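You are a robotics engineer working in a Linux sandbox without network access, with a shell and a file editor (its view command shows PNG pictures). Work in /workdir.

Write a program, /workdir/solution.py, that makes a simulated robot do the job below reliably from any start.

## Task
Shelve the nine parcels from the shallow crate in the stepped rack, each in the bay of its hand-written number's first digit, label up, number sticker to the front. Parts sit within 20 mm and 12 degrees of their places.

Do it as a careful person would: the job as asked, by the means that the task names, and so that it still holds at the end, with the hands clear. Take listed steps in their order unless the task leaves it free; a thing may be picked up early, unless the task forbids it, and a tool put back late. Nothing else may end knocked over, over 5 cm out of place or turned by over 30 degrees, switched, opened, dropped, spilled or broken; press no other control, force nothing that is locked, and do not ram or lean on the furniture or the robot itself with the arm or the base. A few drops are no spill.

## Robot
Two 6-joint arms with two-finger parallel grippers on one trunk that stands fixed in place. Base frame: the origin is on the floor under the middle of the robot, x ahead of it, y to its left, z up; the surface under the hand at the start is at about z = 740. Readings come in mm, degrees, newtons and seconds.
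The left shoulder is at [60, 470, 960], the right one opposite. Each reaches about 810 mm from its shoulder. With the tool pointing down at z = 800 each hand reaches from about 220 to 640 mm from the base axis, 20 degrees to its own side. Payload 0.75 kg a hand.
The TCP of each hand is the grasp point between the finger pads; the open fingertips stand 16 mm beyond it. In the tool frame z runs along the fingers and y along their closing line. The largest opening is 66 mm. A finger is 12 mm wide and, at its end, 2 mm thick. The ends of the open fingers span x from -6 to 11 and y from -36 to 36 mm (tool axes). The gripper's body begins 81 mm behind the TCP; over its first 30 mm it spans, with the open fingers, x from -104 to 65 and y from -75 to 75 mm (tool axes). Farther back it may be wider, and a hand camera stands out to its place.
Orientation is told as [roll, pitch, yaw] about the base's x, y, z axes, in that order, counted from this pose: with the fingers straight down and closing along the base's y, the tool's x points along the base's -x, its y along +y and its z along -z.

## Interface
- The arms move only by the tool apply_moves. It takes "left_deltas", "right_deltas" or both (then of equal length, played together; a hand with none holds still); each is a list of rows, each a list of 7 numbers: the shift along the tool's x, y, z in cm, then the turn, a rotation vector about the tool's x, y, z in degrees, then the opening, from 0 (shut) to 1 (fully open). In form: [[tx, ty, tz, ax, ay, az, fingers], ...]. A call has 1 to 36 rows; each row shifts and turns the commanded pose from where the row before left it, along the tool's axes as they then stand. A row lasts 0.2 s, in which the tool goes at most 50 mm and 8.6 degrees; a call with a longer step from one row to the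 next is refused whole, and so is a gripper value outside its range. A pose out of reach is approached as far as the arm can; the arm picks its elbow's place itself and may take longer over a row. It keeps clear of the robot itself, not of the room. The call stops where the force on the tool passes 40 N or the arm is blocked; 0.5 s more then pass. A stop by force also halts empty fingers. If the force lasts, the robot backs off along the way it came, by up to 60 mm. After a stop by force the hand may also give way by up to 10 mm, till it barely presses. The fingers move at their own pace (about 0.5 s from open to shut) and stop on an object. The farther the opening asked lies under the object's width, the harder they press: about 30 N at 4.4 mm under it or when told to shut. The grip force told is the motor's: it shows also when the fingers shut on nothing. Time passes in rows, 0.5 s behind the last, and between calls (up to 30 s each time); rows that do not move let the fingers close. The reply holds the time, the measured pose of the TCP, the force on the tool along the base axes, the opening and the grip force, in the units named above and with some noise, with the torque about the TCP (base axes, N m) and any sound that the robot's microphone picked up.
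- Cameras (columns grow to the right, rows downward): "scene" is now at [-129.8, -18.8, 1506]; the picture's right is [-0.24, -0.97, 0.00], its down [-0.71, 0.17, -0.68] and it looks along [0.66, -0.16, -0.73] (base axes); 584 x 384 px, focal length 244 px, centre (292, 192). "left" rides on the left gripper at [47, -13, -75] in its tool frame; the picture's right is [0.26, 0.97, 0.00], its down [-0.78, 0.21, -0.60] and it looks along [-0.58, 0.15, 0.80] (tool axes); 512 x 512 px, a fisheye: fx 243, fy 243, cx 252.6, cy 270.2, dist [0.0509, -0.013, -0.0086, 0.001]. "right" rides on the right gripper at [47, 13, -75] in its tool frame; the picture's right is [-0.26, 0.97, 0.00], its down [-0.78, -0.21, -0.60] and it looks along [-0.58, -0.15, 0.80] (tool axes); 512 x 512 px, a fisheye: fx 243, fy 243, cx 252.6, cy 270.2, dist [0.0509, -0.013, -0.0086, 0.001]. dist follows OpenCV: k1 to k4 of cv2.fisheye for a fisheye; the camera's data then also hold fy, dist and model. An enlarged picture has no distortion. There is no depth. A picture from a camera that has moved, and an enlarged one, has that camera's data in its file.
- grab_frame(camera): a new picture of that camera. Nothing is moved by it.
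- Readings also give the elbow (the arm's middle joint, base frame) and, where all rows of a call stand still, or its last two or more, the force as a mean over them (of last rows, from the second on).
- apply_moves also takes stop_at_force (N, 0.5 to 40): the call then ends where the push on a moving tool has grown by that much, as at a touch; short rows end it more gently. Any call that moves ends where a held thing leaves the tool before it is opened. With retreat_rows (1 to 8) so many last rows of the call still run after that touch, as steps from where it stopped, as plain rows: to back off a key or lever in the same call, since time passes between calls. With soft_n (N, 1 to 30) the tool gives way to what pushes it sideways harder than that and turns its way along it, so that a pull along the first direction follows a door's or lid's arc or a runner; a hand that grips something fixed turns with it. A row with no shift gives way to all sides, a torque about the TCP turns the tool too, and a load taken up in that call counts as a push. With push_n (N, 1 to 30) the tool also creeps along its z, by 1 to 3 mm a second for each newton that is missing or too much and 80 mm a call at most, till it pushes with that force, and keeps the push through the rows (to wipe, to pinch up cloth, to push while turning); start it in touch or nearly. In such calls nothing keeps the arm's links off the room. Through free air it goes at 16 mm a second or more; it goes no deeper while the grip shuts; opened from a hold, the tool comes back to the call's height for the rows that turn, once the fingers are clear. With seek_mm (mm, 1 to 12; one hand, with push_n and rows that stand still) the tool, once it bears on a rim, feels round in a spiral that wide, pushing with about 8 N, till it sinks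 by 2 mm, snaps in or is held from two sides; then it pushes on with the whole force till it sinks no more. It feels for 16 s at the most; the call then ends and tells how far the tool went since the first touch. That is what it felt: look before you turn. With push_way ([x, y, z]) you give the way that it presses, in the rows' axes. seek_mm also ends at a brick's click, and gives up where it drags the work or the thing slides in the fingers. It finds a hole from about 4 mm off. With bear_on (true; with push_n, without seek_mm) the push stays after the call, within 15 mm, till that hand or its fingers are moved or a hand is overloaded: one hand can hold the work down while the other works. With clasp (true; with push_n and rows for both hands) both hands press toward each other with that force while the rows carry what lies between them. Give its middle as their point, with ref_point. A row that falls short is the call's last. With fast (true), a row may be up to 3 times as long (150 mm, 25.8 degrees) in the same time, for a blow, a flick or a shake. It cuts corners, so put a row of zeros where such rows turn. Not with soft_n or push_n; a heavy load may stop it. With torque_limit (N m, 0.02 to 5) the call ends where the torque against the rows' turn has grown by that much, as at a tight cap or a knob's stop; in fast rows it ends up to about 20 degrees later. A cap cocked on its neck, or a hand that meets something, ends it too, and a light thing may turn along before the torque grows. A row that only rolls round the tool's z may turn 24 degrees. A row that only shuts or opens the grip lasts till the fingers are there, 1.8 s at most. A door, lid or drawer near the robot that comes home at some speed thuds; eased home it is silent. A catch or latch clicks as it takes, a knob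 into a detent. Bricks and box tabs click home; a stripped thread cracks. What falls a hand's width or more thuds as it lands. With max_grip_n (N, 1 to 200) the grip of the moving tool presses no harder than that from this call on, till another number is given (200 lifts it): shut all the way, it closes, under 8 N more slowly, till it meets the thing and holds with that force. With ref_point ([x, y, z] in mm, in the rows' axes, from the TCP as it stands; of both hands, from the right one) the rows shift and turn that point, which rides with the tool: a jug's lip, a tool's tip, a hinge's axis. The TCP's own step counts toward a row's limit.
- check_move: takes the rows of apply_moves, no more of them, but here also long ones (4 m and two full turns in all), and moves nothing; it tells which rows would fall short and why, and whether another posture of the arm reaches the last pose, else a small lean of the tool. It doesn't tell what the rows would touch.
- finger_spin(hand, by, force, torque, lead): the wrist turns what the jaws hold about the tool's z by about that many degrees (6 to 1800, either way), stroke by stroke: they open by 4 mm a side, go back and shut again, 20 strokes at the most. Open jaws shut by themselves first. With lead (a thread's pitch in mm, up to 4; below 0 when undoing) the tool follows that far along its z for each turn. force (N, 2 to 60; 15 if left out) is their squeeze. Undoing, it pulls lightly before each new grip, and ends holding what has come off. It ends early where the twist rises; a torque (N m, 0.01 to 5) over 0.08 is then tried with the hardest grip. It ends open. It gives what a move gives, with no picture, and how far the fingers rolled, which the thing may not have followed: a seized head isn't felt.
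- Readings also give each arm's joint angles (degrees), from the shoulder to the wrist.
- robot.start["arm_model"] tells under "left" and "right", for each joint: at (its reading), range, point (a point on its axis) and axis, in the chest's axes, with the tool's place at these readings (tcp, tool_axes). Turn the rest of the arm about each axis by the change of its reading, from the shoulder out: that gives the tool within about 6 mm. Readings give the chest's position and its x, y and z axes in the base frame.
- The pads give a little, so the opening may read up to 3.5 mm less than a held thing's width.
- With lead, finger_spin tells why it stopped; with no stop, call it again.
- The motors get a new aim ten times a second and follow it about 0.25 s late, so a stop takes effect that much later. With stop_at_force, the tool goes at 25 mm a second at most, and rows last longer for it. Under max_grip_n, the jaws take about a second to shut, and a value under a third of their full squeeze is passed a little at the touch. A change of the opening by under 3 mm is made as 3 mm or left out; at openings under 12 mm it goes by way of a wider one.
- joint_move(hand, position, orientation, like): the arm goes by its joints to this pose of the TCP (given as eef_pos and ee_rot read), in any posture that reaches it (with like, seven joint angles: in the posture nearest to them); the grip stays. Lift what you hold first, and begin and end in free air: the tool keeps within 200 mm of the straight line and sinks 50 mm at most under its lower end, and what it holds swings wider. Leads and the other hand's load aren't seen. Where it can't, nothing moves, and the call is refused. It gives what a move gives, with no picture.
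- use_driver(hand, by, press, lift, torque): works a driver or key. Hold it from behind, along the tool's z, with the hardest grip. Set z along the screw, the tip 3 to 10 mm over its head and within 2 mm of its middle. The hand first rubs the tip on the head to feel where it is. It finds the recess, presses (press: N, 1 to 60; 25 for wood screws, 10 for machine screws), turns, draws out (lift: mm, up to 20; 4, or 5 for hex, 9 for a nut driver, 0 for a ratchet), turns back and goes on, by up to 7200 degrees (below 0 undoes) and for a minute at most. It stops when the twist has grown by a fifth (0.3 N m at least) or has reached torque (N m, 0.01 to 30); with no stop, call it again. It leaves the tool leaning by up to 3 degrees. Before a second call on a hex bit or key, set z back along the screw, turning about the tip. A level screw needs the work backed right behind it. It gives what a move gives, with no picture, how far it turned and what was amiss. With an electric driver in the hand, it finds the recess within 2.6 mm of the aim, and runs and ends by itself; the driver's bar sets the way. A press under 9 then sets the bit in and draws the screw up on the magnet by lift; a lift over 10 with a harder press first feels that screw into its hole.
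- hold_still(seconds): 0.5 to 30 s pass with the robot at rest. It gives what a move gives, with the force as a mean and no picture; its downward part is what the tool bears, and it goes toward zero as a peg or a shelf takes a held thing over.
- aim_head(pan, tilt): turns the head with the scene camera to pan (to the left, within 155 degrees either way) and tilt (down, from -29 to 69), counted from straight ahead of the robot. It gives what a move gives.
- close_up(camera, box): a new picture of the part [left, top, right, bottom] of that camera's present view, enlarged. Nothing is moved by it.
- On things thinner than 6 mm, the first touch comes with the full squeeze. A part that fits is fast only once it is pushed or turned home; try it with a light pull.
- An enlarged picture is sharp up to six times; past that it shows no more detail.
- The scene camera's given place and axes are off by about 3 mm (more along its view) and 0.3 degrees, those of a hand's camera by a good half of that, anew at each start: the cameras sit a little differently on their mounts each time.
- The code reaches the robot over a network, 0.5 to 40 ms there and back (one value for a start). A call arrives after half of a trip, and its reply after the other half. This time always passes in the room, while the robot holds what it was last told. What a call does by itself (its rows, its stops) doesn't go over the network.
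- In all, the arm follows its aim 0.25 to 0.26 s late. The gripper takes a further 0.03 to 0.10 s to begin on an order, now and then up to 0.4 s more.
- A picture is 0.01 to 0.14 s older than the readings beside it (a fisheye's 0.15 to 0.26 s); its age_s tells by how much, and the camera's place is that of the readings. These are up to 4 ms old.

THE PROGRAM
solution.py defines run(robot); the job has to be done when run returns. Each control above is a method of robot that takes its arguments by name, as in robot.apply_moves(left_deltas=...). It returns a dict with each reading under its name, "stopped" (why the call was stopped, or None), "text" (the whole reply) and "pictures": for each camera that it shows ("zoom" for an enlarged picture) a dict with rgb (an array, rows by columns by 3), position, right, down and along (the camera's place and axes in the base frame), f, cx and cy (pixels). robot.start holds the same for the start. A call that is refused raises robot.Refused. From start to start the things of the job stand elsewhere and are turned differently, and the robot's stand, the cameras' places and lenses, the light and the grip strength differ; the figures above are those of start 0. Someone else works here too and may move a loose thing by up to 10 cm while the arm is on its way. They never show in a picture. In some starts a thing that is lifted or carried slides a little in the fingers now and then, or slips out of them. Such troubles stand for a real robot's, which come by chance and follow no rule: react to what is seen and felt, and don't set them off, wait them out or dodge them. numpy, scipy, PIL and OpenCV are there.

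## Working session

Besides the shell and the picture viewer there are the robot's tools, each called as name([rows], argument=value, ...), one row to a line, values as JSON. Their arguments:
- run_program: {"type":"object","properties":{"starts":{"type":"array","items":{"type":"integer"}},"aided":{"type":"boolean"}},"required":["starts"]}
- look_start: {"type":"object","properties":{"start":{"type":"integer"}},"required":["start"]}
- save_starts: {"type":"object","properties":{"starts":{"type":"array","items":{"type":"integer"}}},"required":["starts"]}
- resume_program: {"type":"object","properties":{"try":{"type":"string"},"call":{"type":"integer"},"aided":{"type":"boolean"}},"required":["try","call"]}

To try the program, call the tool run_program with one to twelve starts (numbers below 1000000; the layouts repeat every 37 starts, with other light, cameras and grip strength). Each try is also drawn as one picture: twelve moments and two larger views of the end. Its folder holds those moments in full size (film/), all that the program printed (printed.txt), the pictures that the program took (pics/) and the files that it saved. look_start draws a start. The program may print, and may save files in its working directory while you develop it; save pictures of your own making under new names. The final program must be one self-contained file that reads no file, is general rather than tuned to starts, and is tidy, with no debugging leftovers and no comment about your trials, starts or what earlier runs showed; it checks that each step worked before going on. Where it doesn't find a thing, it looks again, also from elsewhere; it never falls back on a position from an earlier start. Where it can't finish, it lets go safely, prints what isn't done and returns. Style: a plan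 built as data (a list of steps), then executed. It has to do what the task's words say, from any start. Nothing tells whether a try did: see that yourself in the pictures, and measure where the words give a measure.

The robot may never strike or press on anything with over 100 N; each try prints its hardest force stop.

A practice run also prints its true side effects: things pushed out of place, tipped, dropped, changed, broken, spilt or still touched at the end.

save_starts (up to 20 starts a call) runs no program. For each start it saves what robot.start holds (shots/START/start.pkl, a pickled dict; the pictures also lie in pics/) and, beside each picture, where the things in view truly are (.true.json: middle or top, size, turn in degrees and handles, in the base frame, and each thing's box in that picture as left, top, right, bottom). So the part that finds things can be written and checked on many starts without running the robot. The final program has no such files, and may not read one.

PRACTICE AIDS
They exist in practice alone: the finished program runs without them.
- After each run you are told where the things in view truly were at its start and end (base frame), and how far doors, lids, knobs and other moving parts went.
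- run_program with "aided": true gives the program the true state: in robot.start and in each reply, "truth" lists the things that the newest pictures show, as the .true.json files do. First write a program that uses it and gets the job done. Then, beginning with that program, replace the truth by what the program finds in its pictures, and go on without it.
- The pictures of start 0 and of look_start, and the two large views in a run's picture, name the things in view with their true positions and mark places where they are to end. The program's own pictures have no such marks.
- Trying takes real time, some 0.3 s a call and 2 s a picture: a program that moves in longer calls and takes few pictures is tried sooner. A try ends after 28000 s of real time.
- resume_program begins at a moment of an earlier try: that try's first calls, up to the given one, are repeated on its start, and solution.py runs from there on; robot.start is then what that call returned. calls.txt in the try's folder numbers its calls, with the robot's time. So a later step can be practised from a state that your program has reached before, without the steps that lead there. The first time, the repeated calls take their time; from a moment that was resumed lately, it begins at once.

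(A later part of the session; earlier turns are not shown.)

```bash
cd /workdir; ls; ls src dev runs; wc -l src/*; cat src/a_head.py src/b_geom.py
```

```text
dev
pics
runs
shots
solution.py
src
start0
dev:
cal.py
cal1.pkl
cal12.pkl
cal2.py
cal3.py
cal7.pkl
kit.py
lab0.py
mv.py
mv2.py
plan_test.py
rack0.py
rack1.py
rack2.py
rackfit.pkl
replay_cal.py

runs:
002_start1
004_start0
005_start0
006_start18
007_start0
007_start1000
007_start18
007_start23
007_start29
007_start3
007_start41
007_start5
008_start1
008_start12
008_start7

src:
a_head.py
b_geom.py
c_arm.py
d_rack.py
f_scene.py
g_plan.py
   25 src/a_head.py
  106 src/b_geom.py
  174 src/c_arm.py
  136 src/d_rack.py
   39 src/f_scene.py
  187 src/g_plan.py
  667 total
"""Shelve nine numbered parcels from the crate in the stepped rack.

The head camera finds the rack, the crate and the parcels.  The hand cameras
sight the rack's number plates to learn how far each arm truly is from its
readings, and measure every parcel again just before it is gripped.  A parcel
that the right hand cannot shelve in one go (too far off, or sticker to the
back) is first set down on the flat deck between the arms.

Lengths are in mm and angles in degrees.  A heading is a direction in the floor
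plane, counted from the base's x; a pitch leans the fingers towards the heading.
"""
from dataclasses import dataclass, field, replace
from itertools import product

import cv2
import numpy as np
from scipy.ndimage import map_coordinates
from scipy.optimize import least_squares, linear_sum_assignment
from scipy.spatial.transform import Rotation

UP = np.array([0.0, 0.0, 1.0])
TABLE_Z = 740.0
DECK_Z = 835.0
DECK_EDGE = 185.0


# ---------------------------------------------------------------- geometry

def turn(rotvec):
    """Rotation matrix of a rotation vector in degrees."""
    return Rotation.from_rotvec(np.asarray(rotvec, float), degrees=True).as_matrix()


def turn_of(matrix):
    return Rotation.from_matrix(matrix).as_rotvec(degrees=True)


def about_z(angle):
    c, s = np.cos(np.radians(angle)), np.sin(np.radians(angle))
    return np.array([[c, -s, 0.0], [s, c, 0.0], [0.0, 0.0, 1.0]])


def wrap(angle, period=360.0):
    return (angle + period / 2) % period - period / 2


def unit(v):
    return v / np.maximum(np.linalg.norm(v, axis=-1, keepdims=True), 1e-9)


def tool_axes(heading, pitch):
    return about_z(heading) @ turn([0, -pitch, 0]) @ np.diag([-1.0, 1.0, -1.0])


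def lattice(*axes):
    return np.array(list(product(*axes)), float)


@dataclass
class Box:
    """An upright box: middle of its foot, heading, and length, width, height."""
    foot: np.ndarray
    heading: float
    size: np.ndarray

    @property
    def top(self):
        return self.foot + UP * self.size[2]

    def world(self, points):
        return np.asarray(points, float) @ about_z(self.heading).T + self.foot

    def local(self, points):
        return (np.asarray(points, float) - self.foot) @ about_z(self.heading)

    def part(self, x, y, z):
        """The box spanned by three ranges in this box's own axes."""
        return Box(self.world([np.mean(x), np.mean(y), z[0]]), self.heading, np.ptp([x, y, z], axis=1).astype(float))

    def distance(self, points):
        """Signed distance of points from the box."""
        over = np.abs(self.local(points) - UP * self.size[2] / 2) - self.size / 2
        return np.linalg.norm(np.maximum(over, 0), axis=-1) + np.minimum(over.max(-1), 0)

    def skin(self):
        """Points spread over the edges and faces."""
        return self.world(lattice(np.linspace(-0.5, 0.5, 5), (-0.5, 0, 0.5), (0, 0.5, 1)) * self.size)


class View:
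    """A picture with the camera that took it."""

    def __init__(self, picture):
        self.rgb = np.asarray(picture["rgb"])
        self.position = np.array(picture["position"], float)
        axes = np.column_stack([picture["right"], picture["down"], picture["along"]])
        self.axes = Rotation.from_matrix(axes).as_matrix()
        self.focal = np.array([picture["f"], picture.get("fy", picture["f"])], float)
        self.centre = np.array([picture["cx"], picture["cy"]], float)
        self.fisheye = np.array(picture["dist"], float) if picture.get("model") == "fisheye" else None

    def moved(self, pivot, shift, rotation):
        """The same picture, its camera turned about a pivot and then shifted."""
        other = object.__new__(View)
        other.__dict__.update(self.__dict__)
        other.position = rotation @ (self.position - pivot) + pivot + shift
        other.axes = rotation @ self.axes
        return other

    def project(self, points):
        c = (np.asarray(points, float) - self.position) @ self.axes
        if self.fisheye is None:
            scale = 1 / np.maximum(c[..., 2], 1e-3)
        else:
            radius = np.maximum(np.hypot(c[..., 0], c[..., 1]), 1e-9)
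            angle = np.minimum(np.arctan2(radius, c[..., 2]), 1.5)
            scale = angle * np.polyval([*self.fisheye[::-1], 1], angle ** 2) / radius
        return c[..., :2] * scale[..., None] * self.focal + self.centre

    def sample(self, image, pixels, outside=np.nan):
        return map_coordinates(image, [pixels[..., 1] - 0.5, pixels[..., 0] - 0.5], order=1, cval=outside)

    def flatten(self, image, middle, heading, length, width, step):
        """Map of a level plane as seen from above, with the heading pointing up."""
        rows = length / 2 - (np.arange(round(length / step)) + 0.5) * step
        columns = width / 2 - (np.arange(round(width / step)) + 0.5) * step
        frame = about_z(heading)
        points = middle + rows[:, None, None] * frame[:, 0] + columns[None, :, None] * frame[:, 1]
        pixels = (self.project(points) - 0.5).astype(np.float32)
        return cv2.remap(image, pixels[..., 0], pixels[..., 1], cv2.INTER_LINEAR)
```

```bash
cd /workdir; cat src/c_arm.py src/d_rack.py
```

```text
# ---------------------------------------------------------------- arms

class Trouble(Exception):
    """A step did not work out; the job goes on from a fresh look."""


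class Arm:
    """One arm: its kinematics, what is known of its reading errors, and its moves.

    Poses given to and returned by the public methods are true poses.  The
    reading errors are joint offsets (6), a shift (3) and tilt (2) of the
    shoulder, link lengths (3) and sag under weight (2), kept in a Kalman filter.
    """
    ERROR_SPREAD = np.array([2, 1.2, 1.2, 4, 2, 3, 6, 6, 6, 0.5, 0.5, 2, 2, 1.5, 0.3, 0.3])
    UNMODELLED = np.diag(np.array([0.8, 0.8, 0.8, 0.25, 0.25, 0.2]) ** 2)
    SHOULDER_CRANK = 11.3

    def __init__(self, link, side):
        self.link, self.side = link, side
        self.sign = 1.0 if side == "left" else -1.0
        model = link.state["arm_model"][side]
        points = np.array(model["point"] + [model["tcp"]]) + link.state["chest position"]
        self.shoulder = points[1]
        self.upper, self.fore, self.hand = (np.linalg.norm(points[a] - points[b]) for a, b in ((3, 1), (5, 3), (7, 5)))
        self.errors = np.zeros(len(self.ERROR_SPREAD))
        self.covariance = np.diag(self.ERROR_SPREAD ** 2)
        self.opening = 1.0

    def reading(self, name):
        return self.link.state[f"{self.side}_{name}"]

    def read_pose(self):
        axes = Rotation.from_euler("xyz", self.reading("ee_rot"), degrees=True).as_matrix() @ tool_axes(0, 0)
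        return np.array(self.reading("eef_pos"), float), axes

    def skeleton(self, position, axes):
        """Elbow, wrist and the six joint axes for a pose as read."""
        wrist = position - self.hand * axes[:, 2]
        span = np.linalg.norm(wrist - self.shoulder)
        along = (wrist - self.shoulder) / span
        hinge = unit(np.cross(UP, along))
        ahead = min((span ** 2 + self.upper ** 2 - self.fore ** 2) / (2 * span), self.upper)
        elbow = self.shoulder + ahead * along + np.sqrt(self.upper ** 2 - ahead ** 2) * np.cross(along, hinge)
        forearm = unit(wrist - elbow)
        return elbow, wrist, [UP, hinge, hinge, forearm, unit(np.cross(forearm, axes[:, 2])), axes[:, 2]]

    def ease(self, position, axes):
        """How far a true pose lies inside the arm's range: 1 is ample, below 0 is out."""
        position, axes = self.to_reading(position, axes, rounds=1)
        elbow, wrist, joints = self.skeleton(position, axes)
        span = np.linalg.norm(wrist - self.shoulder)
        upper = elbow - self.shoulder
        lean = np.degrees(np.arctan2(upper @ np.cross(joints[1], UP), upper[2])) - self.SHOULDER_CRANK
        bend = np.degrees(np.arccos(np.clip(joints[3] @ joints[5], -1, 1)))
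        twist = np.degrees(np.arccos(np.clip(joints[1] @ joints[4], -1, 1)))
        spin = np.degrees(np.arccos(np.clip(joints[4] @ axes[:, 1], -1, 1)))
        return min(1.0, (self.upper + self.fore - 8 - span) / 35, (span - 140) / 40, (68 - lean) / 8,
                   (bend - 8) / 20, (122 - bend) / 10, (115 - twist) / 25, (168 - spin) / 15)

    def to_true(self, position, axes, errors=None):
        e = self.errors if errors is None else errors
        elbow, wrist, joints = self.skeleton(position, axes)
        outward = np.cross(joints[1], UP)
        angles = e[:6].copy()
        angles[1:3] += e[14:16] * ((wrist - [self.shoulder, elbow]) @ outward - [400, 250]) / 200
        stretch = [unit(elbow - self.shoulder) * e[11], joints[3] * e[12], joints[5] * e[13]]
        position = position + sum(stretch)
        pivots = [self.shoulder] * 2 + [elbow + stretch[0]] + [wrist + stretch[0] + stretch[1]] * 3
        turns = turn(np.vstack([[e[9], e[10], 0], np.array(joints) * angles[:, None]]))
        for rotation, pivot in zip(turns[::-1], ([self.shoulder] + pivots)[::-1]):
            position, axes = rotation @ (position - pivot) + pivot, rotation @ axes
        return position + e[6:9], axes

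    def to_reading(self, position, axes, rounds=3):
        p, a = position, axes
        for _ in range(rounds):
            got_p, got_a = self.to_true(p, a)
            p, a = p + position - got_p, a @ got_a.T @ axes
        return p, a

    def pose(self):
        return self.to_true(*self.read_pose())

    def sensitivity(self):
        """Derivative of the present true pose (shift, turn) by the errors."""
        read = self.read_pose()
        position, axes = self.to_true(*read)
        nudged = (self.to_true(*read, self.errors + 0.01 * step) for step in np.eye(len(self.errors)))
        return np.array([np.r_[p - position, turn_of(a @ axes.T)] for p, a in nudged]).T / 0.01

    def doubt(self):
        """Covariance of the present true pose."""
        jacobian = self.sensitivity()
        return jacobian @ self.covariance @ jacobian.T + self.UNMODELLED

    def learn(self, offset, information):
        """Take in a sighting that puts the hand `offset` away from where it was thought to be."""
        jacobian = self.sensitivity()
        noise = np.linalg.inv(information + 1e-6 * np.eye(6)) + self.UNMODELLED
        gain = self.covariance @ jacobian.T @ np.linalg.inv(jacobian @ self.covariance @ jacobian.T + noise)
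        self.errors = self.errors + gain @ offset
        self.covariance = self.covariance - gain @ jacobian @ self.covariance

    def look(self):
        """A picture of the hand camera, placed where the camera truly is."""
        picture = self.link.call("grab_frame", camera=self.side)["pictures"][self.side]
        return self.placed(View(picture))

    def placed(self, view):
        (read_p, read_a), (true_p, true_a) = self.read_pose(), self.pose()
        return view.moved(read_p, true_p - read_p, true_a @ read_a.T)

    def follow(self, poses, rest=1, **options):
        """Run through true poses, one row each; returns why the arm stopped early, if it did."""
        position, axes = self.read_pose()
        rows = []
        for pose in poses:
            p, a = self.to_reading(*pose)
            shift, spin = p - position, turn_of(axes.T @ a)
            parts = int(max(np.linalg.norm(shift) / 48, np.linalg.norm(spin) / 8.3)) + 1
            for _ in range(parts):
                rows.append([*(axes.T @ shift / parts / 10), *(spin / parts), self.opening])
                axes = axes @ turn(spin / parts)
            position = p
        rows += [[0, 0, 0, 0, 0, 0, self.opening]] * rest
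        for first in range(0, len(rows), 36):
            batch = [[float(v) for v in row] for row in rows[first:first + 36]]
            reply = self.link.call("apply_moves", **{f"{self.side}_deltas": batch}, **options)
            if reply["stopped"]:
                return reply["stopped"]
        return None

    def line(self, position, axes, pace):
        """Poses on the straight way from here, `pace` mm apart."""
        p, a = self.pose()
        spin = turn_of(axes @ a.T)
        count = int(max(np.linalg.norm(position - p) / pace, np.linalg.norm(spin) / 5)) + 1
        return [(p + (position - p) * t, turn(spin * t) @ a) for t in np.arange(1, count + 1) / count]

    def slide(self, position, axes, pace=15.0, **options):
        return self.follow(self.line(position, axes, pace), **options)

    def settle(self, position, axes, within=1.2):
        """Nudge the soft joints until the hand rests at a pose."""
        for _ in range(5):
            p, a = self.pose()
            miss = (position - p) * [1, 1, 0.5]
            if np.linalg.norm(miss) < within and np.linalg.norm(turn_of(axes @ a.T)) < 0.8:
                break
            stopped = self.slide(position, axes)
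            if stopped:
                raise Trouble(f"the {self.side} hand was stopped: {stopped}")

    def set_opening(self, opening, rest=3, **options):
        self.opening = float(np.clip(opening, 0, 1))
        return self.follow([], rest=rest, **options)


class Link:
    """The robot, with its latest readings."""

    def __init__(self, robot):
        self.robot = robot
        self.state = dict(robot.start)

    def call(self, control, **arguments):
        try:
            reply = getattr(self.robot, control)(**arguments)
        except self.robot.Refused as refusal:
            raise Trouble(f"{control} was refused: {refusal}") from None
        self.state.update(reply)
        return reply


# ---------------------------------------------------------------- the rack

RACK_SIZE = np.array([271.0, 394.0, 205.0])
BAY_PITCH = 76.0
BAY_LENGTH = 128.0
DIVIDER_HEIGHT = 27.0
STEPS = ({"bays": (1, 2, 3, 4, 5), "front": -134.3, "floor": 40.5, "plate": 28.4},
         {"bays": (6, 7, 8, 9), "front": 3.5, "floor": 106.5, "plate": 93.3})


def step_of(bay):
    return STEPS[0] if bay in STEPS[0]["bays"] else STEPS[1]


def bay_middle(bay):
    """Middle of a bay's floor in the rack's axes (x from its front to its back)."""
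    step = step_of(bay)
    return np.array([step["front"] + 2 + BAY_LENGTH / 2, (np.mean(step["bays"]) - bay) * BAY_PITCH, step["floor"]])


def plate_corners():
    """The yellow number plates, one on the floor and one on the front of each bay."""
    square = np.array([[-15, 25], [-15, -25], [15, -25], [15, 25]], float)
    plates = []
    for bay in range(1, 10):
        step, y = step_of(bay), bay_middle(bay)[1]
        plates.append([[step["front"] + 30.3 + a, y + b, step["floor"]] for a, b in square])
        plates.append([[step["front"], y + b, step["plate"] + a] for a, b in square])
    return np.array(plates)


PLATES = plate_corners()


def rack_parts(rack):
    """The rack as solid boxes, for keeping clear of it."""
    width, back = (-RACK_SIZE[1] / 2, RACK_SIZE[1] / 2), RACK_SIZE[0] / 2
    parts = [rack.part((back - 3, back), width, (0, RACK_SIZE[2]))]
    for step in STEPS:
        parts.append(rack.part((step["front"], back), width, (0, step["floor"])))
        for k in range(len(step["bays"]) + 1):
            y = (k - len(step["bays"]) / 2) * BAY_PITCH
            parts.append(rack.part((step["front"], step["front"] + BAY_LENGTH + 4), (y - 5, y + 5),
                                   (step["floor"], step["floor"] + DIVIDER_HEIGHT)))
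    return parts


def yellowness(rgb):
    c = rgb.astype(np.float32)
    red, green, blue = cv2.split(cv2.GaussianBlur(c, (0, 0), 0.8))
    return (np.minimum(red, green) - blue) / (np.maximum(red, green) + 8)


def plate_probes():
    """Points just inside and just outside the plates' rims."""
    middle = PLATES.mean(1, keepdims=True)
    sides = (PLATES + np.roll(PLATES, 1, axis=1)) / 2 - middle
    inside = np.concatenate([middle + (PLATES - middle) * 0.7, middle + sides * 0.75], axis=1)
    return inside.reshape(-1, 3), (middle + sides * 1.3).reshape(-1, 3)


def plate_contrast(view, yellow, inside, outside):
    values = [view.sample(yellow, view.project(points), 0.0).mean(-1) for points in (inside, outside)]
    return values[0] - values[1]


def plate_edges(view, yellow, rack, reach):
    """Pairs points on the plates' rims with the yellow edges within `reach` pixels of them."""
    plates = rack.world(PLATES)
    sides = (np.roll(plates, -1, axis=1) - plates)[:, :, None]
    points = plates[:, :, None] + sides * np.linspace(0.15, 0.85, 5)[:, None]
    pixels = view.project(points)
    along = unit(view.project(points + 0.01 * sides) - pixels)
    normals = np.stack([-along[..., 1], along[..., 0]], axis=-1)
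    depth = ((pixels - view.project(plates.mean(1))[:, None, None]) * normals).sum(-1, keepdims=True)
    normals = normals * np.sign(depth)
    facing = np.cross(sides[:, 0, 0], sides[:, 1, 0])
    open_to_view = (unit(facing) * unit(view.position - plates.mean(1))).sum(-1) > 0.15
    offsets = np.arange(-reach - 2, reach + 2.1, 0.5)
    profile = view.sample(yellow, pixels[..., None, :] + normals[..., None, :] * offsets[:, None])
    drop = np.nan_to_num(profile[..., :-8] - profile[..., 8:]) * (profile[..., :-8] > 0.5)
    peak = drop.max(-1, keepdims=True)
    near = np.abs(np.arange(drop.shape[-1]) - drop.argmax(-1)[..., None]) < 7
    weight = np.maximum(drop - 0.6 * peak, 0) * near
    shift = (weight * offsets[4:-4]).sum(-1) / (weight.sum(-1) + 1e-9)
    good = (peak[..., 0] > 0.33) & (np.abs(shift) < reach - 0.7) & (np.abs(depth[..., 0]) > 2.5)
    good &= open_to_view[:, None, None]
    return rack.local(points[good]), (pixels + normals * shift[..., None])[good], normals[good]


def fit_plates(yellow, setting, guess, prior, reaches):
    """Fit parameters so that the plates meet their edges; `setting` maps them to (view, rack).

    Returns the parameters, the information that the edges give on them, and the number of edges met.
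    """
    whiten = np.linalg.cholesky(np.linalg.inv(prior)).T
    x = np.array(guess, float)
    for reach in reaches:
        view, rack = setting(x)
        points, pixels, normals = plate_edges(view, yellow, rack, reach)

        def misses(values):
            view, rack = setting(values)
            return ((view.project(rack.world(points)) - pixels) * normals).sum(-1)

        for _ in range(3):
            miss = misses(x)
            jacobian = np.array([misses(x + 0.01 * step) - miss for step in np.eye(len(x))]).T / 0.01
            weighted = jacobian.T / (1 + (miss / (reach / 4)) ** 2) / 4
            information = weighted @ jacobian
            x = x - np.linalg.solve(information + whiten.T @ whiten, weighted @ miss + whiten.T @ whiten @ x)
    return x, information, int((np.abs(misses(x)) < 1.3).sum())


def sight_rack(arm, rack):
    """Correct the arm's error model from a picture of the plates; returns the number of edges met."""
    view, pivot, doubt = arm.look(), arm.pose()[0], arm.doubt()
    yellow = yellowness(view.rgb)

    def setting(x):
        return view.moved(pivot, x[:3], turn(x[3:])), rack

    guesses, reaches = [np.zeros(6)], (6, 4, 3)
    if np.trace(doubt[3:, 3:]) > 1.5 ** 2:
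        mask = cv2.GaussianBlur(np.clip((yellow - 0.35) / 0.25, 0, 1), (0, 0), 2.5)
        probes = [rack.world(points) for points in plate_probes()]
        turns = lattice(*[np.arange(-9, 9.1, 1.5)] * 3)
        scores = [plate_contrast(view.moved(pivot, 0, rotation), mask, *probes) for rotation in turn(turns)]
        guesses, reaches = [np.r_[0, 0, 0, turns[k]] for k in np.argsort(scores)[-4:]], (9, 7, 5, 3, 3)
    x, information, count = max((fit_plates(yellow, setting, guess, doubt, reaches) for guess in guesses),
                                key=lambda fit: fit[2])
    if count >= 30:
        arm.learn(x + np.linalg.solve(information + 1e-6 * np.eye(6), np.linalg.solve(doubt, x)), information)
    return count
```

```bash
cd /workdir; cat src/f_scene.py src/g_plan.py; cat dev/plan_test.py dev/kit.py
```

```text
# ---------------------------------------------------------------- what is known of the room

CRATE_SIZE = np.array([308.0, 428.0, 58.0])
CRATE_FLOOR = TABLE_Z + 5
CRATE_WALL = 12.0


@dataclass
class Parcel:
    """Its box heads away from the number sticker; `label` is a picture of its top."""
    box: Box
    label: np.ndarray = None
    shelved: bool = False


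@dataclass
class Scene:
    rack: Box = None
    crate: Box = None
    parcels: dict = field(default_factory=dict)

    def loose(self):
        return [number for number, parcel in self.parcels.items() if not parcel.shelved]

    def crate_top(self):
        return TABLE_Z + CRATE_SIZE[2]

    def deck_taken(self):
        return any(parcel.box.foot[2] == DECK_Z for parcel in self.parcels.values())

    def obstacles(self, without=()):
        boxes = [DECK, *rack_parts(self.rack)]
        (x, y), height = CRATE_SIZE[:2] / 2, (0, CRATE_SIZE[2])
        for sign in (-1, 1):
            boxes.append(self.crate.part((sign * x, sign * (x - CRATE_WALL)), (-y, y), height))
            boxes.append(self.crate.part((-x, x), (sign * y, sign * (y - CRATE_WALL)), height))
        return boxes + [parcel.box for number, parcel in self.parcels.items() if number not in without]


# ---------------------------------------------------------------- planning

GRIP_DEPTH = 15.0
FINGER_ROOM = 6.0
WIDEST_GAP = 66.0
DECK = Box(np.array([DECK_EDGE - 250, 0, DECK_Z - 20]), 0.0, np.array([500.0, 1200.0, 20.0]))
RELAY_SPOT = np.array([DECK_EDGE - 95, 0.0, DECK_Z])
PITCHES = (0, 10, 18, 26, 34, 42, 48)
RELAY_COST = 3.0
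UNFIT = 100.0


@dataclass
class Pose:
    position: np.ndarray
    heading: float
    pitch: float

    @property
    def axes(self):
        return tool_axes(self.heading, self.pitch)

    def shifted(self, ahead=0.0, up=0.0):
        return replace(self, position=self.position + about_z(self.heading) @ [ahead, 0, up])


@dataclass
class Step:
    """One entry of the plan: `action` names the method of Job that carries it out."""
    action: str
    side: str = None
    number: int = None
    backwards: bool = False
    pitch: float = 0.0
    heading: float = 0.0


def hand_points(arm, gap):
    """Points on the outside of a hand, in the tool's axes."""
    fingers = [(x * (8 + 0.2 * k) + 2, y * (gap / 2 + 2 + 0.37 * k), 16 - k)
               for k, x, y in product(range(0, 71, 7), (-1, 1), (-1, 1))]
    rail = lattice((-33, 33), np.linspace(-75, 75, 7), (-81, -111))
    mount = lattice((-104, -65), (-22, 0, 22), (-81, -135))
    camera = lattice((42, 54, 65), np.array([-13, 0, 13]) - 13 * arm.sign, (-70, -95))
    wrist = lattice((-40, 40), (-40, 40), (-160, -220))
    return np.vstack([fingers, rail, mount, camera, wrist])


def grip_on(box, backwards, pitch):
    return Pose(box.top - UP * GRIP_DEPTH, box.heading + 180 * backwards, pitch)


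def in_bay(rack, number, box):
    return Box(rack.world(bay_middle(number)), rack.heading, box.size)


def on_deck(heading, box):
    return Box(RELAY_SPOT, heading, box.size)


def clearances(points, poses, obstacles):
    """Least distance of points that ride with the tool from each obstacle."""
    cloud = np.vstack([points @ pose.axes.T + pose.position for pose in poses])
    return np.array([obstacle.distance(cloud).min() for obstacle in obstacles])


def strain(arm, grip, rise):
    """Cost of the arm's posture at a grip and at `rise` above it."""
    ease = min(arm.ease(pose.position, pose.axes) for pose in (grip, grip.shifted(up=rise)))
    return UNFIT if ease < 0 else 4 * (1 - ease) ** 2 + grip.pitch / 60


def crowding(arm, grip, gap, obstacles):
    """Cost of each obstacle's nearness to a hand at a grip."""
    room = clearances(hand_points(arm, gap), [grip], obstacles)
    return np.minimum((np.maximum(6 - room, 0) / 4) ** 2, UNFIT)


def open_gap(box):
    return min(box.size[1] + 2 * FINGER_ROOM + 1, WIDEST_GAP)


def ways_to_shelve(arms, scene, number):
    """All ways of taking one parcel to its bay.

    Each is (steps, own cost, cost of each other parcel where it lies, cost of each other parcel in its bay).
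    """
    right, box = arms["right"], scene.parcels[number].box
    others = [n for n in scene.loose() if n != number]
    lying = [scene.parcels[n].box for n in others]
    shelved = [in_bay(scene.rack, n, scene.parcels[n].box) for n in others]
    fixed = scene.obstacles(without=scene.loose())
    rise = max(box.size[2] * 0.5, scene.crate_top() - box.foot[2]) + 10

    def cost_at(arm, place, backwards, pitch, gap, height):
        grip = grip_on(place, backwards, pitch)
        return strain(arm, grip, height) + crowding(arm, grip, gap, fixed).sum()

    def by_number(costs):
        return dict(zip(others, costs))

    picks = {}
    for side, backwards, pitch in product(arms, (False, True), PITCHES):
        cost = cost_at(arms[side], box, backwards, pitch, open_gap(box), rise)
        if cost < UNFIT:
            picks[side, backwards, pitch] = cost, by_number(
                crowding(arms[side], grip_on(box, backwards, pitch), open_gap(box), lying))
    ways = []
    for pitch in PITCHES[:-1]:
        goal = in_bay(scene.rack, number, box)
        placing = cost_at(right, goal, False, pitch, box.size[1] + 4, DIVIDER_HEIGHT + 15)
        if placing >= UNFIT:
            continue
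        beside = by_number(crowding(right, grip_on(goal, False, pitch), box.size[1] + 4, shelved))
        last = [Step("pick", "right", number, False, pitch), Step("shelve", "right", number)]
        if ("right", False, pitch) in picks:
            cost, among = picks["right", False, pitch]
            ways.append((last, cost + placing, among, beside))
        if scene.deck_taken():
            continue
        again = {backwards: cost_at(right, on_deck(180.0 * backwards, box), False, pitch, WIDEST_GAP, 50)
                 for backwards in (False, True)}
        for (side, backwards, first_pitch), (cost, among) in picks.items():
            first = [Step("pick", side, number, backwards, first_pitch),
                     Step("relay", side, number, heading=180.0 * backwards)]
            ways.append((first + last, cost + RELAY_COST + again[backwards] + placing, among, beside))
    return ways


def make_plan(arms, scene):
    """The list of steps that shelves the loose parcels in the order that leaves the hands most room."""
    ways = {number: ways_to_shelve(arms, scene, number) for number in scene.loose()}
    tables = {number: (np.array([way[1] for way in options]),
                       *({other: np.array([way[k][other] for way in options]) for other in options[0][k]}
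                         for k in (2, 3)))
              for number, options in ways.items() if options}
    on_the_deck = [number for number in tables if scene.parcels[number].box.foot[2] == DECK_Z]
    best = {frozenset(): (0.0, [])}
    for _ in tables:
        longer = {}
        for done, (cost, steps) in best.items():
            for number in set(on_the_deck) - done or set(tables) - done:
                own, among, beside = tables[number]
                costs = own + sum(beside[other] if other in done else among[other] for other in among)
                key, total = done | {number}, cost + costs.min()
                if key not in longer or total < longer[key][0]:
                    longer[key] = total, steps + ways[number][costs.argmin()][0]
        best = longer
    return next(iter(best.values()))[1]


def route(arm, goal, points, obstacles, pace=35.0):
    """Poses that take the hand to a goal, swinging round the shoulder and over what is in the way."""
    def polar(pose):
        x, y, _ = pose.position - arm.hand * pose.axes[:, 2] - arm.shoulder
        azimuth = np.degrees(np.arctan2(y, x))
        return np.array([np.hypot(x, y), azimuth, pose.position[2], wrap(pose.heading - azimuth), pose.pitch])

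    def pose_of(radius, azimuth, height, swing, pitch):
        level = arm.shoulder + about_z(azimuth)[:, 0] * radius + arm.hand * tool_axes(azimuth + swing, pitch)[:, 2]
        return Pose(np.array([*level[:2], height]), azimuth + swing, pitch)

    position, axes = arm.pose()
    heading = np.degrees(np.arctan2(-axes[0, 1], axes[1, 1]))
    here = Pose(position, heading, np.degrees(np.arctan2(axes[:, 2] @ about_z(heading)[:, 0], -axes[2, 2])))
    start, end = polar(here), polar(goal)
    wanted = min(18.0, clearances(points, [here, goal], obstacles).min())
    candidates = []
    for higher, inward in sorted(product((0, 25, 50, 90, 130), (0, 40, 90)), key=sum):
        knots = np.array([start + (end - start) * t + [-inward * bulge, 0, higher * bulge, 0, 0]
                          for t, bulge in ((0, 0), (0.05, 0.6), (0.25, 1), (0.75, 1), (0.95, 0.6), (1, 0))])
        poses = []
        for a, b in zip(knots, knots[1:]):
            count = int(max(np.linalg.norm(pose_of(*b).position - pose_of(*a).position) / pace,
                            abs((b - a)[[1, 3]].sum()) / 7, abs(b - a)[4] / 6)) + 1
            poses += [pose_of(*(a + (b - a) * k / count)) for k in range(1, count + 1)]
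        room = clearances(points, poses, obstacles).min() - wanted
        ease = min(arm.ease(pose.position, pose.axes) for pose in poses[::2])
        candidates.append((min(room, 0) + 60 * min(ease, 0), poses))
        if candidates[-1][0] > -1:
            break
    score, poses = max(candidates, key=lambda candidate: candidate[0])
    if score < -max(wanted, 6):
        raise Trouble(f"no clear way for the {arm.side} hand")
    return [(pose.position, pose.axes) for pose in poses]

import sys,pickle,time; sys.path.insert(0,'/workdir/dev')
from kit import truth
exec(''.join(open(f'/workdir/src/{n}.py').read() for n in ('a_head','b_geom','c_arm','d_rack','f_scene','g_plan')))
NUM={61:1,77:2,57:3,69:4,65:5,81:6,73:7,59:8,55:9}
def tbox(t): return Box(np.array([*t['centre'][:2],t['foot_top_z'][0]]),t['yaw']+90,np.array(t['size'])[[1,0,2]])
def tscene(T):
    sc=Scene()
    for t in T:
        if 'rack' in t['name']: sc.rack=tbox(t)
        if 'crate' in t['name']: sc.crate=tbox(t)
        if t['name']=='small parcel': sc.parcels[NUM[int(t['size'][2])]]=Parcel(tbox(t))
    return sc
class L: pass
if __name__=='__main__':
  for s in range(37):
    link=L(); link.state=pickle.load(open(f'/workdir/shots/{s}/start.pkl','rb')); arms={k:Arm(link,k) for k in('left','right')}
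    sc=tscene(truth(s)); t0=time.time(); plan=make_plan(arms,sc); out=''; worst=[9,99,9,99]
    for st in plan:
        p=sc.parcels[st.number]; a=arms[st.side]
        if st.action=='pick':
            out+=f'{st.number}{st.side[0].upper()}{st.pitch}{"b" if st.backwards else ""}'; g=grip_on(p.box,st.backwards,st.pitch); cur=st; gap=open_gap(p.box); k=0
        else:
            p.box=on_deck(st.heading,p.box) if st.action=='relay' else in_bay(sc.rack,st.number,p.box); out+='>' if st.action=='relay' else ' '
            g=grip_on(p.box,cur.backwards,cur.pitch); gap=p.box.size[1]+4; k=2
        worst[k]=min(worst[k],a.ease(g.position,g.axes),a.ease(g.position+UP*50,g.axes)); worst[k+1]=min(worst[k+1],clearances(hand_points(a,gap),[g],sc.obstacles([st.number])).min())
    print(s,out,np.round(worst,1),round(time.time()-t0,1))
import numpy as np, cv2, json, pickle, glob, os
from PIL import Image
from scipy.spatial.transform import Rotation as Rot
def loadpic(path):
    path=path.replace('.png','').replace('.json','')
    d=json.load(open(path+'.json'))
    for k in ('position','right','down','along','dist'):
        if k in d: d[k]=np.array(d[k],float)
    d['rgb']=np.array(Image.open(path+'.png').convert('RGB'))
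    return d
def camR(p): return np.stack([p['right'],p['down'],p['along']],1)
def proj(p,X):
    X=np.asarray(X,float); c=(X-p['position'])@camR(p)
    if p.get('model')=='fisheye':
        r=np.hypot(c[...,0],c[...,1]); th=np.arctan2(r,c[...,2]); k=p['dist']
        td=th*(1+k[0]*th**2+k[1]*th**4+k[2]*th**6+k[3]*th**8)
        s=td/np.maximum(r,1e-9)
        return np.stack([p['f']*c[...,0]*s+p['cx'],p['fy']*c[...,1]*s+p['cy']],-1)
    return np.stack([p['f']*c[...,0]/c[...,2]+p['cx'],p['f']*c[...,1]/c[...,2]+p['cy']],-1)
def ray(p,uv):
    uv=np.asarray(uv,float); x=(uv[...,0]-p['cx'])/p['f']; y=(uv[...,1]-p['cy'])/p.get('fy',p['f'])
    if p.get('model')=='fisheye':
        td=np.hypot(x,y); th=td.copy(); k=p['dist']
        for _ in range(12): th=td/(1+k[0]*th**2+k[1]*th**4+k[2]*th**6+k[3]*th**8)
        s=np.sin(th)/np.maximum(td,1e-9); c=np.stack([x*s,y*s,np.cos(th)],-1)
    else:
        c=np.stack([x,y,np.ones_like(x)],-1); c/=np.linalg.norm(c,axis=-1,keepdims=True)
    return c@camR(p).T
def onz(p,uv,z):
    d=ray(p,uv); t=(z-p['position'][2])/d[...,2]; return p['position']+d*t[...,None]
def corners(t):
    a=np.radians(t['yaw']); R=np.array([[np.cos(a),-np.sin(a),0],[np.sin(a),np.cos(a),0],[0,0,1]])
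    s=np.array(t['size'])/2
    return np.array([[i,j,k] for k in (-1,1) for i,j in ((-1,-1),(1,-1),(1,1),(-1,1))])*s@R.T+t['centre']
E=[(0,1),(1,2),(2,3),(3,0),(4,5),(5,6),(6,7),(7,4),(0,4),(1,5),(2,6),(3,7)]
def line(img,p,a,b,col,sc=1):
    P=proj(p,np.linspace(a,b,12))*sc
    cv2.polylines(img,[np.round((P-.5)*16).astype(np.int32)],False,col,1,cv2.LINE_AA,4)
def overlay(p,things,sc=1,edges=E):
    img=cv2.resize(p['rgb'],None,fx=sc,fy=sc,interpolation=cv2.INTER_CUBIC)
    for t in things:
        C=corners(t)
        for i,j in edges: line(img,p,C[i],C[j],(0,255,0),sc)
    return img
def truth(s):
    T={}
    for cam in ['scene','left','right']:
        for x in json.load(open(f'/workdir/shots/{s%37}/pics/000_{cam}.true.json'))['things']:
            T[(x['name'],tuple(x['centre']))]=x
    return list(T.values())
def save(img,name): Image.fromarray(np.ascontiguousarray(img)).save('/workdir/pics/'+name)
def grid(ims,n):
    h=max(i.shape[0] for i in ims); w=max(i.shape[1] for i in ims)
    G=np.zeros((h*((len(ims)+n-1)//n),w*n,3),np.uint8)
    for k,i in enumerate(ims):
        if i.ndim==2: i=np.dstack([i]*3)
        G[k//n*h:k//n*h+i.shape[0],k%n*w:k%n*w+i.shape[1]]=i
    return G
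```

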